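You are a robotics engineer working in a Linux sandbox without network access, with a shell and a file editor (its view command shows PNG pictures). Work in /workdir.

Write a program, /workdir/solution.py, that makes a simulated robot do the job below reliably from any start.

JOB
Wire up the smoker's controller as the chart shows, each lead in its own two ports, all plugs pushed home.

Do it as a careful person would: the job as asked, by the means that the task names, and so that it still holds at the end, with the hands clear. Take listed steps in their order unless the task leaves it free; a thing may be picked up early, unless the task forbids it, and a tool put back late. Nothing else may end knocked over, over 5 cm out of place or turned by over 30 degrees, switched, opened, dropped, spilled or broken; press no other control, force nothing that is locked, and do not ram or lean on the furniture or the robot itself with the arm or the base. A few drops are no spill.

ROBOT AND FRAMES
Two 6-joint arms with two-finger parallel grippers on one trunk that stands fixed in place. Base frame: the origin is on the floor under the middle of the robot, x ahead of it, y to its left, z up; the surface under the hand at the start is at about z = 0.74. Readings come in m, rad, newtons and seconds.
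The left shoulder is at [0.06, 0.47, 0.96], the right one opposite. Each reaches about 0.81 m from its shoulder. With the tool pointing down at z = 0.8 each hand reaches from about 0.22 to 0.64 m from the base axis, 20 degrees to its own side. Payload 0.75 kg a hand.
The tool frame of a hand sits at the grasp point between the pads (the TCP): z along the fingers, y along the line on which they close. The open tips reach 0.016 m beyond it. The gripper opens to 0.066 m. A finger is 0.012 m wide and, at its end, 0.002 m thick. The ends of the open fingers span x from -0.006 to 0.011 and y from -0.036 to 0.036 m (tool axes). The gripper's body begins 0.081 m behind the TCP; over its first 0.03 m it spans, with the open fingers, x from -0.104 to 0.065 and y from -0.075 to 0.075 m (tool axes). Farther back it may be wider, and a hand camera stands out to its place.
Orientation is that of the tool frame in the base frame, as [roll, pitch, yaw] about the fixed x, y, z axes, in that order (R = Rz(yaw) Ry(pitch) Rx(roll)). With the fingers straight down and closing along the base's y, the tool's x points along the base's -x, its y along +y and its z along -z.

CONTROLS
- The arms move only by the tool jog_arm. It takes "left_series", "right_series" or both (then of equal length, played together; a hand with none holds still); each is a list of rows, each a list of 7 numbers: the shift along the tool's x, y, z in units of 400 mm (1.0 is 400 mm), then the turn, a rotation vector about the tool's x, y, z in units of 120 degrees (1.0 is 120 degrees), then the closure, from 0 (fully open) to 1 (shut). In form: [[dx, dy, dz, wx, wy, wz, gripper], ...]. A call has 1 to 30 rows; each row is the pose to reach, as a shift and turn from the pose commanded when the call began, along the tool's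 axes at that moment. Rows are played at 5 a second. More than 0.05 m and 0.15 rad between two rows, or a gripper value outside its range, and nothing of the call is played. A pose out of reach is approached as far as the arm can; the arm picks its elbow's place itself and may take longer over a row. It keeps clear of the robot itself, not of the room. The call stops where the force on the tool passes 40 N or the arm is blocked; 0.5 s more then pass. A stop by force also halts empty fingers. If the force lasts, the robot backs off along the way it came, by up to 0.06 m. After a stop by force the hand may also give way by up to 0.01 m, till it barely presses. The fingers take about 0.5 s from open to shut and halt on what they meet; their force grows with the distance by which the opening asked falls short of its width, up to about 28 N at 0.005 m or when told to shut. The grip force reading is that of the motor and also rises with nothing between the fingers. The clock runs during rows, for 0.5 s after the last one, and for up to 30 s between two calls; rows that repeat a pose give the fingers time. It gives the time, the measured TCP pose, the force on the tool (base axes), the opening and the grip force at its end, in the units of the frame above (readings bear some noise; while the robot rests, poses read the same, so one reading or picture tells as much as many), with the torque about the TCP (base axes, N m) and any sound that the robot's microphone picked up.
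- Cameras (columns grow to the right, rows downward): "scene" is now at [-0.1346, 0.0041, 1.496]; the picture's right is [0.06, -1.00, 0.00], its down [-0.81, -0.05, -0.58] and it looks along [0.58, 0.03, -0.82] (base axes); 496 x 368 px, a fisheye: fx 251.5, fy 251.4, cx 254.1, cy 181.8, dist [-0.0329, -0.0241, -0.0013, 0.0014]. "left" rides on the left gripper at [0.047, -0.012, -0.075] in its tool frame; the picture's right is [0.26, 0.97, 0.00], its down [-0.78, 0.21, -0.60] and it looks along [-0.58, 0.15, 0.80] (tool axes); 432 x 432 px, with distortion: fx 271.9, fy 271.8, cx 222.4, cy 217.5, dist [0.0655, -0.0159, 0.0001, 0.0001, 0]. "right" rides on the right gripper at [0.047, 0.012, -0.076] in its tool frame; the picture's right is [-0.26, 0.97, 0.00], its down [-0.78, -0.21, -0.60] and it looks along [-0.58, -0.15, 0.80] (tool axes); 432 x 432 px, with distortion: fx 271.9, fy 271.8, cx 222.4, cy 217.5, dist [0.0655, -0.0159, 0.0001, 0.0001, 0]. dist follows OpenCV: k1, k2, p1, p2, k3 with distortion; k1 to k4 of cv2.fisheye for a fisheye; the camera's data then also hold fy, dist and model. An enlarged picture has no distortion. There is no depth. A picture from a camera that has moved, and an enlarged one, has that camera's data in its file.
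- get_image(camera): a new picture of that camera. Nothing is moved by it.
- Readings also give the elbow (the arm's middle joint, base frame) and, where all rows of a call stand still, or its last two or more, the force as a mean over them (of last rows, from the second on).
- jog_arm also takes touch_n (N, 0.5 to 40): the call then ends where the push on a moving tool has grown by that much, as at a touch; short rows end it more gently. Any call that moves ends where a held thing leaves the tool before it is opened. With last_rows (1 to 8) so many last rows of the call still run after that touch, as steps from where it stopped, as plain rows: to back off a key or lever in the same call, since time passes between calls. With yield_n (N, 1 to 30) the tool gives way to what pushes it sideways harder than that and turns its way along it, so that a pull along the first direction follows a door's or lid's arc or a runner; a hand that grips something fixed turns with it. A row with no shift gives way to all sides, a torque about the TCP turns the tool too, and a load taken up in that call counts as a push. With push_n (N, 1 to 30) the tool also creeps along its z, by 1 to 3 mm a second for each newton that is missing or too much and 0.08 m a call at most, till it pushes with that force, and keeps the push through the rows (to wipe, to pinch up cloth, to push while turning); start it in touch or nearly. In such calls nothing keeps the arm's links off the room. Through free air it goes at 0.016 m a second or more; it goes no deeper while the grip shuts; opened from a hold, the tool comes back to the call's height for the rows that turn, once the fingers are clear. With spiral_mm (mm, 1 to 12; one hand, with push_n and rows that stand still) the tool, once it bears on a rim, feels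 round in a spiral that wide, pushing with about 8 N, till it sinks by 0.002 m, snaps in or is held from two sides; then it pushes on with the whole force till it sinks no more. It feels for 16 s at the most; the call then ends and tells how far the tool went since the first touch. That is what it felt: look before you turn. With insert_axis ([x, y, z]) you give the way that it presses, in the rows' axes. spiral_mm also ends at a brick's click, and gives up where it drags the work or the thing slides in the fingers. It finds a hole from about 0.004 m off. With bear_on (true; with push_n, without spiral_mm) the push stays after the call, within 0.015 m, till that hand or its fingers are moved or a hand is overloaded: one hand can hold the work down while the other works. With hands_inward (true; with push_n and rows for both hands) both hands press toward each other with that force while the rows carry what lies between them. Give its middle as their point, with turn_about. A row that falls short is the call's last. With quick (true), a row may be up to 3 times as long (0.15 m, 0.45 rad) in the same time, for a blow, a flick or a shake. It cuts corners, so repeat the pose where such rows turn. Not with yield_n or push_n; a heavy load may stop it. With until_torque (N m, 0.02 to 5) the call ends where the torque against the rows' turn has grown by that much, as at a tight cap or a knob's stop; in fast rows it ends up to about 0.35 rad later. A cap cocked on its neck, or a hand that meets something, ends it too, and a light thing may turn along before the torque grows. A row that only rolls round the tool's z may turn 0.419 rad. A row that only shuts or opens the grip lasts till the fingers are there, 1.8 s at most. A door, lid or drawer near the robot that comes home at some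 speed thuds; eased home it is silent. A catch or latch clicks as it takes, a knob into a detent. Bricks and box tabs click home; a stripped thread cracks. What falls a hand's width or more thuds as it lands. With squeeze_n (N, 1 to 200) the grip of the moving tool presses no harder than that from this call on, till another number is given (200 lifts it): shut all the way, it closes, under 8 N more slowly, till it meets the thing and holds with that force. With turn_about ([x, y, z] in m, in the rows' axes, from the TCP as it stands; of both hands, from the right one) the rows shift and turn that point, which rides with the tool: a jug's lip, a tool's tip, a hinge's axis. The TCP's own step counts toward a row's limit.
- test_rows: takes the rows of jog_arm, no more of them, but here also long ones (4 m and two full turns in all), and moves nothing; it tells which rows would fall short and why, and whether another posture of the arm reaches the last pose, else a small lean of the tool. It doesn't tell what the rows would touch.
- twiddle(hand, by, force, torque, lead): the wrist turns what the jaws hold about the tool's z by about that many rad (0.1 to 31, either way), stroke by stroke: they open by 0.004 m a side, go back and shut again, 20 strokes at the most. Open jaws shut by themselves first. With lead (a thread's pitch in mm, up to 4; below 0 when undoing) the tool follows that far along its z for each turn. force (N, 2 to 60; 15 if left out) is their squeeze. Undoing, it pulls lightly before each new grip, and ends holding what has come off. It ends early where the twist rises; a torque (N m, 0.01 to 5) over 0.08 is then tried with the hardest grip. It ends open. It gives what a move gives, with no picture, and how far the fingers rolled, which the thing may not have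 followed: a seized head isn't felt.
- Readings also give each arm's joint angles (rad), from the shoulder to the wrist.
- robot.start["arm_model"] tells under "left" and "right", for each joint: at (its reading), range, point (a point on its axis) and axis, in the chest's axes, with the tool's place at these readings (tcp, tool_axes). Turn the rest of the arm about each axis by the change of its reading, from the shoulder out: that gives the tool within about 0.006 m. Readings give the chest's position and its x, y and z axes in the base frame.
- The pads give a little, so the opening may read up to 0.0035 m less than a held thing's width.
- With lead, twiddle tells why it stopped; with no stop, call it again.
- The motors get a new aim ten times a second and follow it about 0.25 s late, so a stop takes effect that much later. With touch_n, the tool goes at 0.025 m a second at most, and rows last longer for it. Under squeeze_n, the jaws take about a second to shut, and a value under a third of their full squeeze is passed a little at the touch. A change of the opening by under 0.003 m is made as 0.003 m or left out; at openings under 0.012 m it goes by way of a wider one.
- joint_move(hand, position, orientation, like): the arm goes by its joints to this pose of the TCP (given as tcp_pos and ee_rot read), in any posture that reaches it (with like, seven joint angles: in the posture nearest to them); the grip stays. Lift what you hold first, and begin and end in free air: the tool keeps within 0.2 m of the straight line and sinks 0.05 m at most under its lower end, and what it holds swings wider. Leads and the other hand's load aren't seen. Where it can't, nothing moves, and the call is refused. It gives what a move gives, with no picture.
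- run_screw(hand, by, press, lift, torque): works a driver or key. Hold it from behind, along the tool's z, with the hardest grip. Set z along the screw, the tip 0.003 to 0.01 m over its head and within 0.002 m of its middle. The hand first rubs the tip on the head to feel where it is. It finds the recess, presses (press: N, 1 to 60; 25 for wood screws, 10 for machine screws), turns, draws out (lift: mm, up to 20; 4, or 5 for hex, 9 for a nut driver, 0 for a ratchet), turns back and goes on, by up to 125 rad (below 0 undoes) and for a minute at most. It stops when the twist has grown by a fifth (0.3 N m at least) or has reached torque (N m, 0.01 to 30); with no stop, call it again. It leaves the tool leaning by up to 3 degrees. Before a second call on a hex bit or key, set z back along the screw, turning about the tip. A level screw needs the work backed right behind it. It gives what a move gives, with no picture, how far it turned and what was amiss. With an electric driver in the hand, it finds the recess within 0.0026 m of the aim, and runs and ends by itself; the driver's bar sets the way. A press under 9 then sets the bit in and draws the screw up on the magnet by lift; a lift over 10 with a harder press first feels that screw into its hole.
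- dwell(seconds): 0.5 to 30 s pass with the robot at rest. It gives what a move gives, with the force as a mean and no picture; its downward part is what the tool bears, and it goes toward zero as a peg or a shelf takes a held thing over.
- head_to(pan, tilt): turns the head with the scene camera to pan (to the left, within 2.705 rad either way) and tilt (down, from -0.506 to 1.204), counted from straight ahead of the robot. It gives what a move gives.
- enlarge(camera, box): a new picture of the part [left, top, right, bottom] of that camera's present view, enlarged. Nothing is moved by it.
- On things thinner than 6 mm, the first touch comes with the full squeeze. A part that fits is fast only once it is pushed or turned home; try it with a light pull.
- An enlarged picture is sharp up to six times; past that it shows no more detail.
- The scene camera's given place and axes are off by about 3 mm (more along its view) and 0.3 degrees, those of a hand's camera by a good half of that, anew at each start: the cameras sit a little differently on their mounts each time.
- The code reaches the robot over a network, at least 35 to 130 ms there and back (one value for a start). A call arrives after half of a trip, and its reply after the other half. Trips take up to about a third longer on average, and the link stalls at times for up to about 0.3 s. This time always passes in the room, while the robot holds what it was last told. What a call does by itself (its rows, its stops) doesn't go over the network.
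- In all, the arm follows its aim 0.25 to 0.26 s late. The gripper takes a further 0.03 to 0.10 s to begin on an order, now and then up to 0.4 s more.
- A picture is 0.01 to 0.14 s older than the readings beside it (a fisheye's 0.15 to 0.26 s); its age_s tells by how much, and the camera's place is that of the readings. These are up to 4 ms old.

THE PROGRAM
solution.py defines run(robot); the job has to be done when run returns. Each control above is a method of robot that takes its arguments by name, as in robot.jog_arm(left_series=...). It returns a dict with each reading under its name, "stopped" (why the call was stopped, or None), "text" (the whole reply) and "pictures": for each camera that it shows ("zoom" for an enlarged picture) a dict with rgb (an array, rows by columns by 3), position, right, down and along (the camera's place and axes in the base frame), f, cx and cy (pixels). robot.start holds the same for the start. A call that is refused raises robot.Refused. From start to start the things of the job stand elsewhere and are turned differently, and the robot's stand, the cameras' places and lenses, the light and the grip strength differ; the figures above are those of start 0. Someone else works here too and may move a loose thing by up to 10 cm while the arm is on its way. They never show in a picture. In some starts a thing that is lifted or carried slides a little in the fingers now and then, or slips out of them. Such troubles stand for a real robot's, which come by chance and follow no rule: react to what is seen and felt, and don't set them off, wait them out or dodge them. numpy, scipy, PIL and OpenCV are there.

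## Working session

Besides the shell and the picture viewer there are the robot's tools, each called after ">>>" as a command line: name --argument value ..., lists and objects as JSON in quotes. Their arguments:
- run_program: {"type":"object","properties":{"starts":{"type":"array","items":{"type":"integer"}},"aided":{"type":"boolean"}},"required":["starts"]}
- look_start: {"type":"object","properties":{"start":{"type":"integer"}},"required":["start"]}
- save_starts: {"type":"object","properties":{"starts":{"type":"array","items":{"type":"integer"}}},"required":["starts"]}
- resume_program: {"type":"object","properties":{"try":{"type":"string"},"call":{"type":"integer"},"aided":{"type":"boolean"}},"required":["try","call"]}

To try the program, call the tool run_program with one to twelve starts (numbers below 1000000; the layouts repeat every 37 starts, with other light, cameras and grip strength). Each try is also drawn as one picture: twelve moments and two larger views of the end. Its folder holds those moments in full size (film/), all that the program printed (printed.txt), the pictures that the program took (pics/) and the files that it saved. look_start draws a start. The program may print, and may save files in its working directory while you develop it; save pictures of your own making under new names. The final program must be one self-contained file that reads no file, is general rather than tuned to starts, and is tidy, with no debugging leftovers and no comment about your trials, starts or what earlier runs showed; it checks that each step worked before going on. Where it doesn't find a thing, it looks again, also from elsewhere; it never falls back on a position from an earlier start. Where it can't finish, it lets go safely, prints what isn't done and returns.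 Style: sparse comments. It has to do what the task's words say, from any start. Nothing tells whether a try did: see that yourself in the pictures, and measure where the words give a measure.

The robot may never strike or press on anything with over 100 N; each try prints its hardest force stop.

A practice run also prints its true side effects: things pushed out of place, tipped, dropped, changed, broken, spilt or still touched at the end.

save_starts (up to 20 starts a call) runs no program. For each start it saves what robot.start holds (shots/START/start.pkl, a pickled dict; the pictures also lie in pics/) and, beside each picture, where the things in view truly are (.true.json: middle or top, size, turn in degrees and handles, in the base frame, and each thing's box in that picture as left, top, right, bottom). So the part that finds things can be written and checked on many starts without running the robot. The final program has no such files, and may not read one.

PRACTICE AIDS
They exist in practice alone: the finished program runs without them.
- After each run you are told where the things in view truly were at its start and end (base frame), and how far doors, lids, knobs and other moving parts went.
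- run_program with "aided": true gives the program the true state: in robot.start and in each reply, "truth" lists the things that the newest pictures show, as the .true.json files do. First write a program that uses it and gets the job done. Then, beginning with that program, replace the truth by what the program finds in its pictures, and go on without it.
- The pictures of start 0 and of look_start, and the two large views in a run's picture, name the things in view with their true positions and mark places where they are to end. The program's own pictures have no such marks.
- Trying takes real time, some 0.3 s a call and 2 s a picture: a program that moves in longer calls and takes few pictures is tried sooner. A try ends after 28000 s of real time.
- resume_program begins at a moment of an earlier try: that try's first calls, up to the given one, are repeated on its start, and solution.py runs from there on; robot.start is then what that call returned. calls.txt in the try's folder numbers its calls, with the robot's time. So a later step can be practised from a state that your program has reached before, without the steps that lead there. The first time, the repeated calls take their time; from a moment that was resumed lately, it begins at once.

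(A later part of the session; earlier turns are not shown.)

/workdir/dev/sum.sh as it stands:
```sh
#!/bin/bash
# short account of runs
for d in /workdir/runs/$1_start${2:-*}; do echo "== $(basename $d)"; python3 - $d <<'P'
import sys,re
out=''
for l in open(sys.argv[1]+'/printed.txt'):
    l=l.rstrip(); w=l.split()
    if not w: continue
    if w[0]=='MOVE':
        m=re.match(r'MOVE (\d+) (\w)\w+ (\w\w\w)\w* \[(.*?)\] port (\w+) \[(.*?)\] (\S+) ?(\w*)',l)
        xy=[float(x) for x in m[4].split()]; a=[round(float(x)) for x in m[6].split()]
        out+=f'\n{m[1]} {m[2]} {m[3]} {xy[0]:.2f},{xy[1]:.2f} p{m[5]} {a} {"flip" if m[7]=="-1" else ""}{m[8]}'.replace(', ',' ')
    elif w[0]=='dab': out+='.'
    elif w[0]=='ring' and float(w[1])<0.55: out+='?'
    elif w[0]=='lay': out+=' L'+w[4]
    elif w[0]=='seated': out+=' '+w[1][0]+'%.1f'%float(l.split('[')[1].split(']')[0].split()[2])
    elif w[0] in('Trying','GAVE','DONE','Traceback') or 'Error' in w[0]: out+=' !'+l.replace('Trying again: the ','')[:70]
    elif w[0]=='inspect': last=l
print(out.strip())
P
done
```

>>> run_program --starts '[114,121,123,124,125,126,127,128,130,131,133,134]'

```text
start 114: the program ran to its end; ended at 834 s after 570 calls; force stops 0; side effects: none; picture: runs/037_start114/film.png
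truly, at the start (base frame, m): red lead middle [0.352, 0.2, 0.743]; red plug middle [0.345, 0.366, 0.747], turned 6.0 degrees; red plug middle [0.358, 0.034, 0.747], turned 9.0 degrees; orange lead middle [0.429, -0.185, 0.743]; orange plug middle [0.449, -0.02, 0.748], turned -177.0 degrees; orange plug middle [0.409, -0.349, 0.747], turned -6.0 degrees; purple lead middle [0.425, 0.069, 0.743]; purple plug middle [0.396, 0.232, 0.747], turned -170.0 degrees; purple plug middle [0.459, -0.093, 0.747], turned 17.0 degrees; yellow lead middle [0.445, 0.229, 0.743]; yellow plug middle [0.456, 0.061, 0.747], turned 7.0 degrees; green lead middle [0.28, -0.237, 0.743]; green plug middle [0.263, -0.07, 0.747], turned 9.0 degrees; green plug middle [0.296, -0.405, 0.747], turned 13.0 degrees; blue lead middle [0.374, -0.307, 0.743]; blue plug middle [0.322, -0.149, 0.747], turned 20.0 degrees
truly, at the end (base frame, m): red lead middle [0.513, 0.151, 0.838]; red plug middle [0.516, 0.014, 0.815], turned 51.0 degrees; orange lead middle [0.522, 0.144, 0.881]; orange plug middle [0.503, 0.195, 0.797], turned 4.0 degrees; purple lead middle [0.505, 0.052, 0.833]; purple plug middle [0.503, 0.12, 0.797], turned 25.0 degrees; purple plug middle [0.516, -0.058, 0.814], turned -56.0 degrees; yellow lead middle [0.532, -0.116, 0.881]; yellow plug middle [0.503, -0.2, 0.795], turned 159.0 degrees; green lead middle [0.508, -0.222, 0.824]; green plug middle [0.516, -0.128, 0.812], turned 159.0 degrees; green plug middle [0.503, -0.275, 0.795], turned 155.0 degrees; blue lead middle [0.513, -0.224, 0.848]; blue plug middle [0.503, -0.349, 0.797], turned -16.0 degrees
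 1. -0.9 6. ] [ 3.1 3. 10.2] 
  push 11 [ 1. -0.7 3.6] [-5. -5.2 20.4] 
  push 15 [-0.7535 -0.6637 -1.6585] [ 0.2 -1. 22.5] snap
 stands 0.8375 [-0.251 -0.2268 0.0624]
 seated True [-0.251 -0.2268 0.0624] [ 0.0066 0.003 -1.  ]
MARK 567 t 831
inspect 1:0.85/-0.7 0:0.69/0.2 2:0.69/-0.6 6:0.61/-0.2 7:0.84/0.5 8:0.87/-0.5 9:0.82/-0.2 10:0.72/-0.9 11:0.82/-0.1 3:0.81/-0.4 5:0.77/-0.0 4:0.62/-0.5
DONE

start 121: the program ran to its end; ended at 825 s after 557 calls; force stops 0; side effects: none; picture: runs/037_start121/film.png
truly, at the start (base frame, m): red lead middle [0.415, 0.211, 0.743]; red plug middle [0.459, 0.371, 0.747], turned -9.0 degrees; red plug middle [0.37, 0.052, 0.747], turned -12.0 degrees; orange lead middle [0.412, -0.271, 0.743]; orange plug middle [0.423, -0.105, 0.747], turned 6.0 degrees; orange plug middle [0.402, -0.436, 0.747], turned 0.0 degrees; purple lead middle [0.332, 0.19, 0.743]; purple plug middle [0.377, 0.349, 0.747], turned -5.0 degrees; purple plug middle [0.287, 0.031, 0.747], turned -12.0 degrees; yellow lead middle [0.365, 0.15, 0.75]; yellow plug middle [0.332, 0.315, 0.747], turned -179.0 degrees; yellow plug middle [0.391, -0.016, 0.747], turned 11.0 degrees; green lead middle [0.297, -0.308, 0.744]; green plug middle [0.27, -0.471, 0.747], turned 178.0 degrees; blue lead middle [0.325, -0.204, 0.744]; blue plug middle [0.327, -0.038, 0.747], turned -179.0 degrees
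truly, at the end (base frame, m): red lead middle [0.512, 0.15, 0.833]; red plug middle [0.517, 0.014, 0.816], turned -124.0 degrees; orange lead middle [0.512, 0.136, 0.83]; orange plug middle [0.515, 0.047, 0.815], turned 27.0 degrees; purple lead middle [0.518, 0.025, 0.846]; purple plug middle [0.503, 0.12, 0.797], turned 113.0 degrees; yellow lead middle [0.521, -0.108, 0.842]; yellow plug middle [0.503, -0.2, 0.795], turned -131.0 degrees; green lead middle [0.497, -0.232, 0.847]; green plug middle [0.503, -0.275, 0.795], turned 9.0 degrees; green plug middle [0.516, -0.128, 0.812], turned 131.0 degrees; blue lead middle [0.503, -0.222, 0.85]; blue plug middle [0.503, -0.349, 0.798], turned 148.0 degrees
.] [ 0.312  0.3652 -1.6377]
  push 7 [-0.1 0.  4.3] [ 1. -2.2 9.9] 
  push 11 [-0.1737 0.0128 -1.2097] [ 1.8 -1.3 16. ] snap
 stands 0.675 [-0.0371 -0.0375 0.0835]
 seated True [-0.0371 -0.0375 0.0835] [-0.0093 0.0389 -0.9992]
MARK 554 t 823
inspect 1:0.71/-1.1 0:0.62/0.6 2:0.75/-0.3 6:0.67/-0.6 7:0.84/1.6 8:0.87/-0.5 9:0.53/-0.6 10:0.72/-1.5 11:0.83/-0.4 3:0.81/-0.6 5:0.78/-0.2 4:0.72/-0.3
DONE

start 123: the program ran to its end; ended at 836 s after 576 calls; force stops 0; side effects: none; picture: runs/037_start123/film.png
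truly, at the start (base frame, m): red lead middle [0.453, 0.219, 0.743]; red plug middle [0.447, 0.385, 0.747], turned 6.0 degrees; red plug middle [0.459, 0.054, 0.747], turned 9.0 degrees; orange lead middle [0.402, -0.261, 0.743]; orange plug middle [0.413, -0.096, 0.747], turned 6.0 degrees; orange plug middle [0.39, -0.426, 0.747], turned -1.0 degrees; purple lead middle [0.296, 0.207, 0.743]; purple plug middle [0.273, 0.372, 0.747], turned 18.0 degrees; purple plug middle [0.318, 0.043, 0.747], turned 11.0 degrees; yellow lead middle [0.404, 0.217, 0.743]; yellow plug middle [0.411, 0.385, 0.747], turned 7.0 degrees; yellow plug middle [0.397, 0.049, 0.747], turned 1.0 degrees; green lead middle [0.287, -0.24, 0.743]; green plug middle [0.301, -0.073, 0.747], turned -1.0 degrees; green plug middle [0.272, -0.407, 0.747], turned 2.0 degrees; blue lead middle [0.35, -0.201, 0.743]
truly, at the end (base frame, m): red lead middle [0.506, 0.2, 0.846]; red plug middle [0.516, 0.063, 0.814], turned 30.0 degrees; orange lead middle [0.478, 0.188, 0.831]; purple lead middle [0.509, 0.101, 0.829]; purple plug middle [0.503, 0.17, 0.798], turned -144.0 degrees; yellow lead middle [0.512, -0.079, 0.834]; yellow plug middle [0.503, -0.15, 0.795], turned 155.0 degrees; green lead middle [0.51, -0.172, 0.824]; green plug middle [0.503, -0.225, 0.795], turned 37.0 degrees; green plug middle [0.516, -0.078, 0.812], turned -96.0 degrees; blue lead middle [0.509, -0.174, 0.852]; blue plug middle [0.503, -0.299, 0.797], turned -23.0 degrees
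.1 4.8] [ 5.7 -5.4 11. ] 
  push 11 [-0.2 0.1 3.3] [ 3.2 -1.8 17.7] 
  push 15 [-0.3031 0.2216 -0.7841] [ 3.4 -0.1 22.4] snap
 stands 0.5875 [-0.1784 0.1297 0.0227]
 seated True [-0.1784 0.1297 0.0227] [-0.0006 -0.0499 -0.9988]
MARK 573 t 834
inspect 1:0.84/-0.1 0:0.81/0.3 2:0.70/0.3 6:0.57/-1.7 7:0.71/-0.1 8:0.85/-0.3 9:0.86/-0.5 10:0.81/-0.9 11:0.59/-0.1 3:0.85/-0.4 5:0.75/0.2 4:0.57/-0.2
DONE

start 124: the program ran to its end; ended at 971 s after 695 calls; force stops 0; side effects: none; picture: runs/037_start124/film.png
truly, at the start (base frame, m): red lead middle [0.31, 0.235, 0.743]; red plug middle [0.327, 0.07, 0.747], turned 13.0 degrees; orange lead middle [0.375, -0.18, 0.743]; orange plug middle [0.353, -0.016, 0.747], turned 17.0 degrees; orange plug middle [0.396, -0.344, 0.747], turned 11.0 degrees; purple lead middle [0.231, 0.251, 0.743]; purple plug middle [0.242, 0.086, 0.747], turned 7.0 degrees; yellow lead middle [0.4, 0.278, 0.743]; yellow plug middle [0.448, 0.441, 0.747], turned -10.0 degrees; yellow plug middle [0.376, 0.113, 0.747], turned -10.0 degrees; green lead middle [0.239, -0.196, 0.743]; green plug middle [0.222, -0.029, 0.747], turned 10.0 degrees; green plug middle [0.255, -0.363, 0.747], turned 13.0 degrees; blue lead middle [0.284, -0.186, 0.743]; blue plug middle [0.259, -0.023, 0.747], turned 11.0 degrees; blue plug middle [0.308, -0.35, 0.747], turned 163.0 degrees
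truly, at the end (base frame, m): red lead middle [0.465, 0.181, 0.839]; red plug middle [0.467, 0.064, 0.815], turned 166.0 degrees; orange lead middle [0.501, 0.187, 0.85]; orange plug middle [0.466, 0.097, 0.814], turned 15.0 degrees; purple lead middle [0.449, 0.098, 0.83]; purple plug middle [0.454, 0.17, 0.798], turned -145.0 degrees; yellow lead middle [0.486, -0.055, 0.85]; yellow plug middle [0.453, -0.15, 0.795], turned 126.0 degrees; yellow plug middle [0.466, 0.028, 0.812], turned 156.0 degrees; green lead middle [0.492, -0.167, 0.871]; green plug middle [0.466, -0.078, 0.812], turned 26.0 degrees; green plug middle [0.453, -0.225, 0.795], turned 176.0 degrees; blue lead middle [0.457, -0.181, 0.839]; blue plug middle [0.453, -0.297, 0.798], turned 162.0 degrees
0. 0.] [ 0.5897 -0.2731 -0.8772]
  push 7 [0.4 0.2 4.8] [ 3. -0.3 10.8] 
  push 11 [0.0656 0.5122 0.3134] [ 3.5 -2.3 17.1] snap
 stands 0.8375 [-0.055  0.1109 -0.3672]
 seated True [-0.055  0.1109 -0.3672] [ 0.0055 -0.0061 -1.  ]
MARK 692 t 969
inspect 1:0.84/-0.2 0:0.79/0.0 2:0.68/0.6 6:0.84/-0.7 7:0.63/0.2 8:0.86/-0.6 9:0.86/-1.3 10:0.74/-0.8 11:0.81/-0.1 3:0.86/-0.4 5:0.66/1.0 4:0.80/0.4
DONE

start 125: the program ran to its end; ended at 738 s after 534 calls; force stops 0; side effects: none; picture: runs/037_start125/film.png
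truly, at the start (base frame, m): red lead middle [0.319, 0.212, 0.743]; red plug middle [0.318, 0.378, 0.747], turned 4.0 degrees; red plug middle [0.319, 0.046, 0.747], turned 7.0 degrees; orange lead middle [0.351, -0.313, 0.743]; orange plug middle [0.349, -0.147, 0.747], turned 10.0 degrees; orange plug middle [0.352, -0.479, 0.747], turned 4.0 degrees; purple lead middle [0.246, 0.251, 0.743]; purple plug middle [0.236, 0.417, 0.747], turned 13.0 degrees; purple plug middle [0.255, 0.086, 0.747], turned 6.0 degrees; yellow lead middle [0.365, 0.149, 0.743]; yellow plug middle [0.365, 0.317, 0.747], turned 10.0 degrees; yellow plug middle [0.365, -0.019, 0.747], turned 3.0 degrees; green lead middle [0.245, -0.326, 0.743]; green plug middle [0.245, -0.494, 0.747], turned 7.0 degrees; blue lead middle [0.309, -0.295, 0.743]; blue plug middle [0.308, -0.129, 0.747], turned 3.0 degrees
truly, at the end (base frame, m): red lead middle [0.459, 0.132, 0.841]; red plug middle [0.466, 0.015, 0.815], turned 158.0 degrees; orange lead middle [0.491, 0.143, 0.869]; purple lead middle [0.451, 0.049, 0.837]; purple plug middle [0.453, 0.121, 0.798], turned -153.0 degrees; yellow lead middle [0.466, -0.127, 0.838]; yellow plug middle [0.466, -0.022, 0.812], turned -26.0 degrees; yellow plug middle [0.453, -0.2, 0.795], turned 145.0 degrees; green lead middle [0.498, -0.198, 0.825]; green plug middle [0.453, -0.275, 0.795], turned 39.0 degrees; green plug middle [0.466, -0.127, 0.812], turned 15.0 degrees; blue lead middle [0.465, -0.223, 0.847]; blue plug middle [0.453, -0.349, 0.798], turned -20.0 degrees
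 7 [0.4 0.2 6.5] [ 5.5 -7.3 10.5] 
  push 11 [0.6 0.1 3.7] [ 1.6 -2.5 16. ] 
  push 15 [-0.1492 -0.0133 -0.7787] [ 1.1 0.1 20.3] snap
 stands 0.7 [-0.1599 0.1133 0.0114]
 seated True [-0.1599 0.1133 0.0114] [-0.0088 0.0045 -1.  ]
MARK 531 t 736
inspect 1:0.85/-0.6 0:0.77/-0.1 2:0.68/-0.0 6:0.52/1.0 7:0.51/0.5 8:0.87/-0.3 9:0.79/0.0 10:0.86/-0.5 11:0.62/-0.4 3:0.82/-0.5 5:0.82/0.5 4:0.81/0.1
DONE

start 126: the program ran to its end; ended at 912 s after 659 calls; force stops 0; side effects: none; picture: runs/037_start126/film.png
truly, at the start (base frame, m): red lead middle [0.359, 0.207, 0.743]; red plug middle [0.376, 0.372, 0.747], turned -1.0 degrees; red plug middle [0.341, 0.042, 0.747], turned 2.0 degrees; orange lead middle [0.406, -0.304, 0.743]; orange plug middle [0.421, -0.139, 0.747], turned 5.0 degrees; orange plug middle [0.391, -0.469, 0.747], turned -2.0 degrees; purple lead middle [0.385, 0.269, 0.744]; purple plug middle [0.335, 0.427, 0.747], turned 18.0 degrees; purple plug middle [0.434, 0.111, 0.748], turned -149.0 degrees; yellow lead middle [0.418, 0.172, 0.743]; yellow plug middle [0.425, 0.34, 0.747], turned 6.0 degrees; yellow plug middle [0.41, 0.004, 0.747], turned 2.0 degrees; green lead middle [0.265, -0.3, 0.743]; green plug middle [0.256, -0.133, 0.747], turned 6.0 degrees; green plug middle [0.272, -0.468, 0.747], turned 10.0 degrees; blue lead middle [0.345, -0.245, 0.743]
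truly, at the end (base frame, m): red lead middle [0.52, 0.145, 0.845]; red plug middle [0.503, 0.269, 0.798], turned 143.0 degrees; orange lead middle [0.51, 0.143, 0.884]; purple lead middle [0.52, 0.044, 0.832]; purple plug middle [0.516, -0.057, 0.814], turned -93.0 degrees; yellow lead middle [0.533, -0.101, 0.85]; yellow plug middle [0.503, -0.2, 0.795], turned 138.0 degrees; yellow plug middle [0.516, -0.022, 0.812], turned 168.0 degrees; green lead middle [0.492, -0.18, 0.826]; green plug middle [0.503, -0.275, 0.795], turned -21.0 degrees; green plug middle [0.516, -0.127, 0.812], turned -112.0 degrees; blue lead middle [0.512, -0.222, 0.85]; blue plug middle [0.503, -0.348, 0.798], turned -16.0 degrees
 -0.5 5.4] [4.9 5.2 7.5] 
  push 11 [-1.4 -0.4 3. ] [ 3.3 1.1 17.3] 
  push 15 [-1.8748 -0.0557 -1.0851] [ 6.3 0.1 20.1] snap
 stands 0.6062 [-0.0616 0.2945 0.3517]
 seated True [-0.0616 0.2945 0.3517] [ 0.0086 0.0054 -0.9999]
MARK 656 t 910
inspect 1:0.85/-0.4 0:0.74/-0.2 2:0.76/0.0 6:0.64/-0.2 7:0.82/-0.0 8:0.87/-0.2 9:0.79/-0.6 10:0.73/-1.0 11:0.67/-0.1 3:0.79/-0.7 5:0.78/0.5 4:0.84/-0.7
DONE

start 127: the program ran to its end; ended at 742 s after 508 calls; force stops 0; side effects: none; picture: runs/037_start127/film.png
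truly, at the start (base frame, m): red lead middle [0.307, 0.178, 0.743]; red plug middle [0.286, 0.342, 0.747], turned 12.0 degrees; red plug middle [0.327, 0.013, 0.747], turned 14.0 degrees; orange lead middle [0.305, -0.235, 0.743]; orange plug middle [0.29, -0.07, 0.747], turned 15.0 degrees; orange plug middle [0.32, -0.4, 0.747], turned 8.0 degrees; purple lead middle [0.228, 0.136, 0.743]; purple plug middle [0.211, 0.301, 0.747], turned 16.0 degrees; yellow lead middle [0.36, 0.087, 0.743]; yellow plug middle [0.37, 0.255, 0.747], turned 7.0 degrees; yellow plug middle [0.35, -0.08, 0.747], turned 0.0 degrees; green lead middle [0.249, -0.319, 0.743]; green plug middle [0.265, -0.486, 0.747], turned 13.0 degrees; blue lead middle [0.381, -0.333, 0.743]; blue plug middle [0.431, -0.492, 0.747], turned 178.0 degrees
truly, at the end (base frame, m): red lead middle [0.474, 0.096, 0.842]; red plug middle [0.466, -0.037, 0.814], turned -35.0 degrees; orange lead middle [0.505, 0.077, 0.856]; orange plug middle [0.466, -0.003, 0.814], turned 20.0 degrees; purple lead middle [0.465, 0.001, 0.854]; yellow lead middle [0.459, -0.178, 0.841]; yellow plug middle [0.466, -0.073, 0.812], turned 115.0 degrees; yellow plug middle [0.453, -0.25, 0.795], turned 156.0 degrees; green lead middle [0.497, -0.256, 0.836]; green plug middle [0.466, -0.178, 0.812], turned -152.0 degrees; green plug middle [0.453, -0.325, 0.795], turned 158.0 degrees; blue lead middle [0.463, -0.273, 0.852]; blue plug middle [0.453, -0.4, 0.797], turned -12.0 degrees
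0. -0.2 5. ] [ 3. -3.8 9. ] 
  push 11 [ 0.1 -0.2 2.8] [-0.8 1.9 21.6] 
  push 15 [-1.1205 -0.1582 -1.7913] [ 1.5 2.1 24.1] snap
 stands 0.8438 [-0.5918 0.3529 0.1697]
 seated True [-0.5918 0.3529 0.1697] [-0.0004 0.0003 -1.  ]
MARK 505 t 740
inspect 1:0.81/0.3 0:0.79/0.0 2:0.76/-0.5 6:0.81/-0.0 7:0.86/0.1 8:0.86/-0.2 9:0.79/-0.7 10:0.76/-0.5 11:0.78/-0.5 3:0.68/-0.7 5:0.81/-0.6 4:0.79/-0.7
DONE

start 128: the program ran to its end; ended at 898 s after 621 calls; force stops 0; side effects: none; picture: runs/037_start128/film.png
truly, at the start (base frame, m): red lead middle [0.487, 0.222, 0.743]; red plug middle [0.471, 0.387, 0.747], turned 9.0 degrees; red plug middle [0.502, 0.057, 0.747], turned 12.0 degrees; orange lead middle [0.413, -0.232, 0.743]; orange plug middle [0.409, -0.066, 0.747], turned 11.0 degrees; orange plug middle [0.417, -0.398, 0.747], turned 5.0 degrees; purple lead middle [0.389, 0.164, 0.744]; purple plug middle [0.397, 0.33, 0.747], turned 177.0 degrees; purple plug middle [0.381, -0.001, 0.747], turned -4.0 degrees; yellow lead middle [0.384, 0.101, 0.743]; yellow plug middle [0.436, 0.261, 0.747], turned -11.0 degrees; yellow plug middle [0.332, -0.059, 0.747], turned -14.0 degrees; green lead middle [0.365, -0.332, 0.743]; green plug middle [0.357, -0.165, 0.747], turned 7.0 degrees; green plug middle [0.373, -0.5, 0.747], turned 10.0 degrees; blue lead middle [0.432, -0.3, 0.743]
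truly, at the end (base frame, m): red lead middle [0.562, 0.101, 0.838]; red plug middle [0.566, -0.037, 0.814], turned -4.0 degrees; orange lead middle [0.602, 0.071, 0.843]; orange plug middle [0.565, -0.003, 0.815], turned 18.0 degrees; purple lead middle [0.56, -0.038, 0.826]; purple plug middle [0.553, 0.07, 0.797], turned 69.0 degrees; yellow lead middle [0.554, -0.178, 0.853]; yellow plug middle [0.566, -0.073, 0.812], turned 67.0 degrees; yellow plug middle [0.553, -0.25, 0.795], turned 146.0 degrees; green lead middle [0.553, -0.277, 0.835]; green plug middle [0.553, -0.325, 0.795], turned -38.0 degrees; green plug middle [0.566, -0.178, 0.812], turned -170.0 degrees; blue lead middle [0.557, -0.282, 0.838]; blue plug middle [0.567, -0.144, 0.815], turned -178.0 degrees; blue plug middle [0.553, -0.398, 0.798], turned 156.0 degrees
.2 11.8] [-0. 24.9] 0.0136
  push 12 [ 0.6 -0.3 3.9] [-2.7 -5.7 20.1] 
  push 16 [ 0.3822 -0.5936 -0.5048] [ 0.3 -1. 24.2] snap
 stands 0.7875 [ 0.4934 -0.0339 -0.0174]
 seated True [ 0.4934 -0.0339 -0.0174] [ 0.006 -0.0005 -1.  ]
MARK 618 t 896
inspect 1:0.78/-0.3 0:0.74/0.0 2:0.70/-0.1 6:0.66/-0.3 7:0.61/0.8 8:0.57/-0.7 9:0.50/-0.2 10:0.68/0.3 11:0.82/0.4 3:0.74/0.2 5:0.67/1.4 4:0.61/-4.0
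DONE

start 130: the program ran to its end; ended at 861 s after 624 calls; force stops 0; side effects: none; picture: runs/037_start130/film.png
truly, at the start (base frame, m): red lead middle [0.406, 0.274, 0.744]; red plug middle [0.459, 0.117, 0.747], turned -170.0 degrees; orange lead middle [0.459, -0.194, 0.743]; orange plug middle [0.454, -0.029, 0.747], turned 12.0 degrees; orange plug middle [0.464, -0.36, 0.747], turned 5.0 degrees; purple lead middle [0.371, 0.071, 0.743]; purple plug middle [0.328, 0.231, 0.747], turned 25.0 degrees; purple plug middle [0.413, -0.089, 0.747], turned 18.0 degrees; yellow lead middle [0.415, 0.185, 0.743]; yellow plug middle [0.415, 0.353, 0.747], turned 8.0 degrees; yellow plug middle [0.415, 0.017, 0.747], turned 3.0 degrees; green lead middle [0.375, -0.328, 0.743]; green plug middle [0.418, -0.491, 0.747], turned 22.0 degrees; blue lead middle [0.289, -0.269, 0.743]; blue plug middle [0.312, -0.433, 0.747], turned 163.0 degrees; wiring chart middle [0.77, 0.079, 0.873], turned -98.0 degrees
truly, at the end (base frame, m): red lead middle [0.514, 0.151, 0.829]; red plug middle [0.517, 0.014, 0.816], turned 46.0 degrees; orange lead middle [0.531, 0.149, 0.836]; orange plug middle [0.516, 0.047, 0.814], turned 124.0 degrees; purple lead middle [0.505, 0.051, 0.826]; purple plug middle [0.516, -0.057, 0.814], turned -25.0 degrees; yellow lead middle [0.537, -0.108, 0.852]; yellow plug middle [0.503, -0.2, 0.795], turned 129.0 degrees; yellow plug middle [0.516, -0.023, 0.812], turned 168.0 degrees; green lead middle [0.5, -0.226, 0.851]; green plug middle [0.503, -0.275, 0.795], turned -28.0 degrees; green plug middle [0.515, -0.128, 0.812], turned -152.0 degrees; blue lead middle [0.511, -0.231, 0.839]; blue plug middle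 [0.503, -0.348, 0.798], turned 164.0 degrees
11.7] [-0.1 42.4] 0.0133
  push 12 [ 0.6 -0.1 3. ] [ 5.7 -6.8 22. ] 
  push 16 [ 0.539  0.1129 -0.893 ] [ 1.5 0.4 24.1] snap
 stands 0.5875 [ 0.1695 -0.3338 -0.0906]
 seated True [ 0.1695 -0.3338 -0.0906] [-0.0144 -0.0032 -0.9999]
MARK 621 t 859
inspect 1:0.84/-0.5 0:0.59/0.5 2:0.63/0.0 6:0.51/0.2 7:0.68/2.1 8:0.86/-0.1 9:0.86/-0.2 10:0.68/0.3 11:0.81/-0.3 3:0.81/-0.5 5:0.68/0.8 4:0.75/-0.5
DONE

start 131: the program ran to its end; ended at 1465 s after 905 calls; force stops 0; side effects: none; picture: runs/037_start131/film.png
truly, at the start (base frame, m): orange lead middle [0.357, -0.287, 0.743]; orange plug middle [0.375, -0.122, 0.747], turned 4.0 degrees; orange plug middle [0.339, -0.451, 0.747], turned -3.0 degrees; purple lead middle [0.264, 0.128, 0.743]; purple plug middle [0.289, -0.036, 0.747], turned 12.0 degrees; yellow lead middle [0.38, 0.131, 0.743]; yellow plug middle [0.386, 0.299, 0.747], turned 8.0 degrees; yellow plug middle [0.373, -0.037, 0.747], turned 1.0 degrees; green lead middle [0.227, -0.306, 0.743]; green plug middle [0.216, -0.474, 0.747], turned 3.0 degrees; blue lead middle [0.293, -0.266, 0.743]; blue plug middle [0.322, -0.103, 0.747], turned -8.0 degrees; blue plug middle [0.263, -0.429, 0.747], turned 144.0 degrees
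truly, at the end (base frame, m): red lead middle [0.455, 0.152, 0.841]; red plug middle [0.466, 0.013, 0.814], turned -27.0 degrees; orange lead middle [0.471, 0.143, 0.867]; orange plug middle [0.453, 0.195, 0.797], turned -45.0 degrees; orange plug middle [0.466, 0.047, 0.814], turned -163.0 degrees; purple lead middle [0.476, 0.05, 0.873]; purple plug middle [0.453, 0.12, 0.797], turned 19.0 degrees; yellow lead middle [0.469, -0.118, 0.886]; yellow plug middle [0.466, -0.023, 0.812], turned -33.0 degrees; yellow plug middle [0.453, -0.2, 0.795], turned 148.0 degrees; green lead middle [0.448, -0.227, 0.853]; green plug middle [0.453, -0.275, 0.795], turned -36.0 degrees; green plug middle [0.465, -0.128, 0.812], turned -149.0 degrees; blue lead middle [0.465, -0.214, 0.84]; blue plug middle [0.466, -0.095, 0.815], turned 28.0 degrees; blue plug middle [0.453, -0.349, 0.797], turned 49.0 degrees
.0316 -0.5305 -1.0596]
  push 7 [-0.4 -0.1 4.1] [ 1.1 -4.7 13.6] 
  push 11 [-0.5647 0.2314 -0.3613] [ 0.1 2.3 18.5] snap
 stands 0.7063 [-0.3536 -0.0603 -0.4478]
 seated True [-0.3536 -0.0603 -0.4478] [-0.0047 -0.0367 -0.9993]
MARK 902 t 1463
inspect 1:0.86/-0.5 0:0.66/0.5 2:0.74/-0.1 6:0.82/-0.1 7:0.87/0.0 8:0.86/-0.1 9:0.76/-0.3 10:0.66/0.5 11:0.84/-0.4 3:0.82/-0.5 5:0.81/0.1 4:0.72/-0.2
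DONE

start 133: the program ran to its end; ended at 993 s after 662 calls; force stops 0; side effects: none; picture: runs/037_start133/film.png
truly, at the start (base frame, m): red lead middle [0.419, 0.132, 0.743]; red plug middle [0.429, 0.297, 0.747], turned 4.0 degrees; red plug middle [0.406, -0.033, 0.747], turned 4.0 degrees; orange lead middle [0.509, -0.427, 0.743]; orange plug middle [0.481, -0.263, 0.747], turned 20.0 degrees; purple lead middle [0.422, 0.2, 0.744]; purple plug middle [0.355, 0.352, 0.747], turned -156.0 degrees; purple plug middle [0.491, 0.05, 0.748], turned 16.0 degrees; yellow lead middle [0.465, 0.085, 0.743]; yellow plug middle [0.465, -0.083, 0.747], turned 3.0 degrees; green lead middle [0.449, -0.494, 0.743]; green plug middle [0.439, -0.327, 0.747], turned 7.0 degrees; green plug middle [0.458, -0.662, 0.747], turned 10.0 degrees; blue lead middle [0.39, -0.376, 0.743]; blue plug middle [0.389, -0.21, 0.747], turned 2.0 degrees; blue plug middle [0.389, -0.542, 0.747], turned 155.0 degrees
truly, at the end (base frame, m): red lead middle [0.556, 0.052, 0.84]; red plug middle [0.566, -0.087, 0.814], turned -21.0 degrees; orange lead middle [0.563, -0.002, 0.872]; purple lead middle [0.55, -0.083, 0.839]; purple plug middle [0.566, -0.157, 0.815], turned 100.0 degrees; yellow lead middle [0.57, -0.194, 0.868]; yellow plug middle [0.566, -0.123, 0.812], turned 113.0 degrees; yellow plug middle [0.553, -0.3, 0.795], turned -144.0 degrees; green lead middle [0.552, -0.327, 0.842]; green plug middle [0.553, -0.375, 0.795], turned -22.0 degrees; green plug middle [0.566, -0.228, 0.812], turned -157.0 degrees; blue lead middle [0.561, -0.324, 0.847]; blue plug middle [0.553, -0.45, 0.797], turned -24.0 degrees
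0.] [ 0.3547 -0.7295 -1.3615]
  push 7 [-1.5 -1.1 4.9] [1.9 1.3 9.5] 
  push 11 [-1.722 -1.0539 -0.63 ] [ 5.9 5.1 16.6] snap
 stands 0.575 [-1.2599 -0.0582 -0.0203]
 seated True [-1.2599 -0.0582 -0.0203] [-0.0033 0.0191 -0.9998]
MARK 659 t 991
inspect 1:0.72/-0.7 0:0.77/-0.2 2:0.84/-0.8 6:0.81/0.3 7:0.63/-0.5 8:0.81/-0.7 9:0.67/-0.5 10:0.74/-0.9 11:0.81/-0.5 3:0.78/0.1 5:0.79/0.4 4:0.65/0.2
DONE

start 134: the program ran to its end; ended at 811 s after 579 calls; force stops 0; side effects: none; picture: runs/037_start134/film.png
truly, at the start (base frame, m): red lead middle [0.322, 0.204, 0.743]; red plug middle [0.314, 0.37, 0.747], turned 7.0 degrees; red plug middle [0.329, 0.039, 0.747], turned 9.0 degrees; orange lead middle [0.429, -0.303, 0.75]; orange plug middle [0.412, -0.135, 0.747], turned 11.0 degrees; orange plug middle [0.47, -0.461, 0.747], turned 15.0 degrees; purple lead middle [0.249, 0.241, 0.743]; purple plug middle [0.24, 0.406, 0.747], turned 13.0 degrees; yellow lead middle [0.378, 0.152, 0.743]; yellow plug middle [0.386, 0.32, 0.747], turned 7.0 degrees; yellow plug middle [0.371, -0.015, 0.747], turned 0.0 degrees; green lead middle [0.257, -0.163, 0.743]; blue lead middle [0.376, -0.251, 0.743]; blue plug middle [0.351, -0.087, 0.747], turned 11.0 degrees; blue plug middle [0.4, -0.415, 0.747], turned 163.0 degrees
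truly, at the end (base frame, m): red lead middle [0.463, 0.139, 0.851]; red plug middle [0.453, 0.27, 0.797], turned 177.0 degrees; orange lead middle [0.461, 0.131, 0.82]; purple lead middle [0.449, 0.049, 0.831]; purple plug middle [0.454, 0.12, 0.798], turned -144.0 degrees; yellow lead middle [0.472, -0.117, 0.885]; yellow plug middle [0.466, -0.023, 0.812], turned -36.0 degrees; yellow plug middle [0.453, -0.2, 0.795], turned 155.0 degrees; green lead middle [0.447, -0.228, 0.847]; green plug middle [0.453, -0.275, 0.795], turned -24.0 degrees; green plug middle [0.466, -0.128, 0.812], turned 175.0 degrees; blue lead middle [0.459, -0.222, 0.852]; blue plug middle [0.453, -0.35, 0.797], turned -11.0 degrees
0.] [ 1.0555 -0.1907 -1.0514]
  push 7 [0.5 0.1 5. ] [ 5.4 -8.1 10. ] 
  push 11 [-0.2975 0.2287 -0.8975] [ 4.5 -3.9 16.1] snap
 stands 0.525 [ 0.3637 -0.0781 -0.0696]
 seated True [ 0.3637 -0.0781 -0.0696] [-0.0004 -0.0195 -0.9998]
MARK 576 t 809
inspect 1:0.84/0.4 0:0.80/0.2 2:0.51/0.7 6:0.83/-0.1 7:0.60/0.5 8:0.84/-0.1 9:0.80/-0.9 10:0.84/-0.6 11:0.84/0.1 3:0.82/0.0 5:0.76/0.5 4:0.69/0.3
DONE
```

```bash
cd /workdir; ls runs/037_start130 | grep -v state_; ls runs/037_start130/film; for s in 121 130; do dev/sum.sh 037 $s; grep "^inspect" runs/037_start$s/printed.txt | grep -o " 7:[^ ]*" | tr '\n' ' '; echo; done
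```

```text
calls.txt
film
film.png
log.pkl
pics
printed.txt
solution.py
00_0s.png
01_29s.png
02_54s.png
03_103s.png
04_154s.png
05_195s.png
06_276s.png
07_340s.png
08_482s.png
09_673s.png
10_750s.png
11_861s.png
== 037_start121
66 l red 0.46,0.38 p0 [32 0 0 -60]  L0.17. T0.2
107 l red 0.48,0.42 p7 [24 15 -10 0]  !red plug sits badly in the fingers.
134 l red 0.43,0.41 p7 [40 15 0 0] . T-0.1
171 l pur 0.29,0.03 p2 [40 0 -60 0]  L0.17. T-0.2
209 r pur 0.40,0.06 p9 [32 -30 0 0] . T-0.1
244 r ora 0.43,-0.10 p6 [32 0 20 -30]  L0.17. T0.3
282 l ora 0.41,0.26 p1 [24 -15 0 0] . T0.1
318 l yel 0.37,0.27 p8 [40 0 0 -30]  L0.17. T-0.7
359 l yel 0.42,0.07 pNone [0 0 0 0] 
381 r yel 0.31,0.02 p3 [32 -15 0 0] . T0.1
417 r gre 0.31,-0.15 p4 [40 0 0 60]  L0.17. T0.0
455 r gre 0.44,-0.51 p11 [24 0 0 0] . T0.1
489 r blu 0.35,-0.01 p5 [40 0 -20 40]  L0.17. T0.3
524 r blu 0.29,-0.46 p10 [40 0 0 0] . T0.1 !DONE
 7:0.86/-0.3  7:0.69/0.8  7:0.83/0.1  7:0.86/1.5  7:0.85/1.5  7:0.81/1.5  7:0.81/1.5  7:0.84/1.5  7:0.84/1.6  7:0.84/1.6  7:0.83/1.6  7:0.84/1.6 
== 037_start130
66 r blu 0.32,-0.43 p5 [40 0 -20 40]  L0.17. T0.1
103 r blu 0.38,-0.51 p10 [32 0 0 0] . T-0.2
140 r gre 0.34,-0.17 p4 [40 0 -40 20]  L0.17. T-0.8
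177 r gre 0.33,-0.43 p11 [32 -15 0 0]  !green plug sits badly in the fingers.
202 r gre 0.34,-0.43 p11 [40 -15 0 0] . T-0.7
239 l red 0.39,0.44 p0 [40 0 20 -40]  L0.17. T0.5
276 l red 0.38,0.43 p7 [40 0 0 0] . T-0.7
311 l yel 0.42,0.02 p8 [32 0 -20 40]  L0.17. T-0.4
346 r yel 0.37,-0.18 p3 [24 15 0 0] . T-0.3
382 l pur 0.33,0.23 p2 [40 0 30 -30]  L0.17... T-0.7
434 l pur 0.32,0.15 p9 [32 0 -20 0] . T-0.3
468 r ora 0.46,-0.03 pNone [0 0 0 0] ROLL
495 l ora 0.37,0.22 p1 [40 0 40 -20]  L0.17. T-0.3
530 l ora 0.39,0.20 p6 [32 -30 0 0] . F2.1
585 l ora 0.52,0.05 p6 [40 0 0 0] UNPLUG. T-0.1 !DONE
 7:0.86/-0.0  7:0.86/0.0  7:0.86/-0.0  7:0.86/0.2  7:0.86/0.2  7:0.86/0.2  7:0.86/0.2  7:0.74/0.9  7:0.68/2.1 
```

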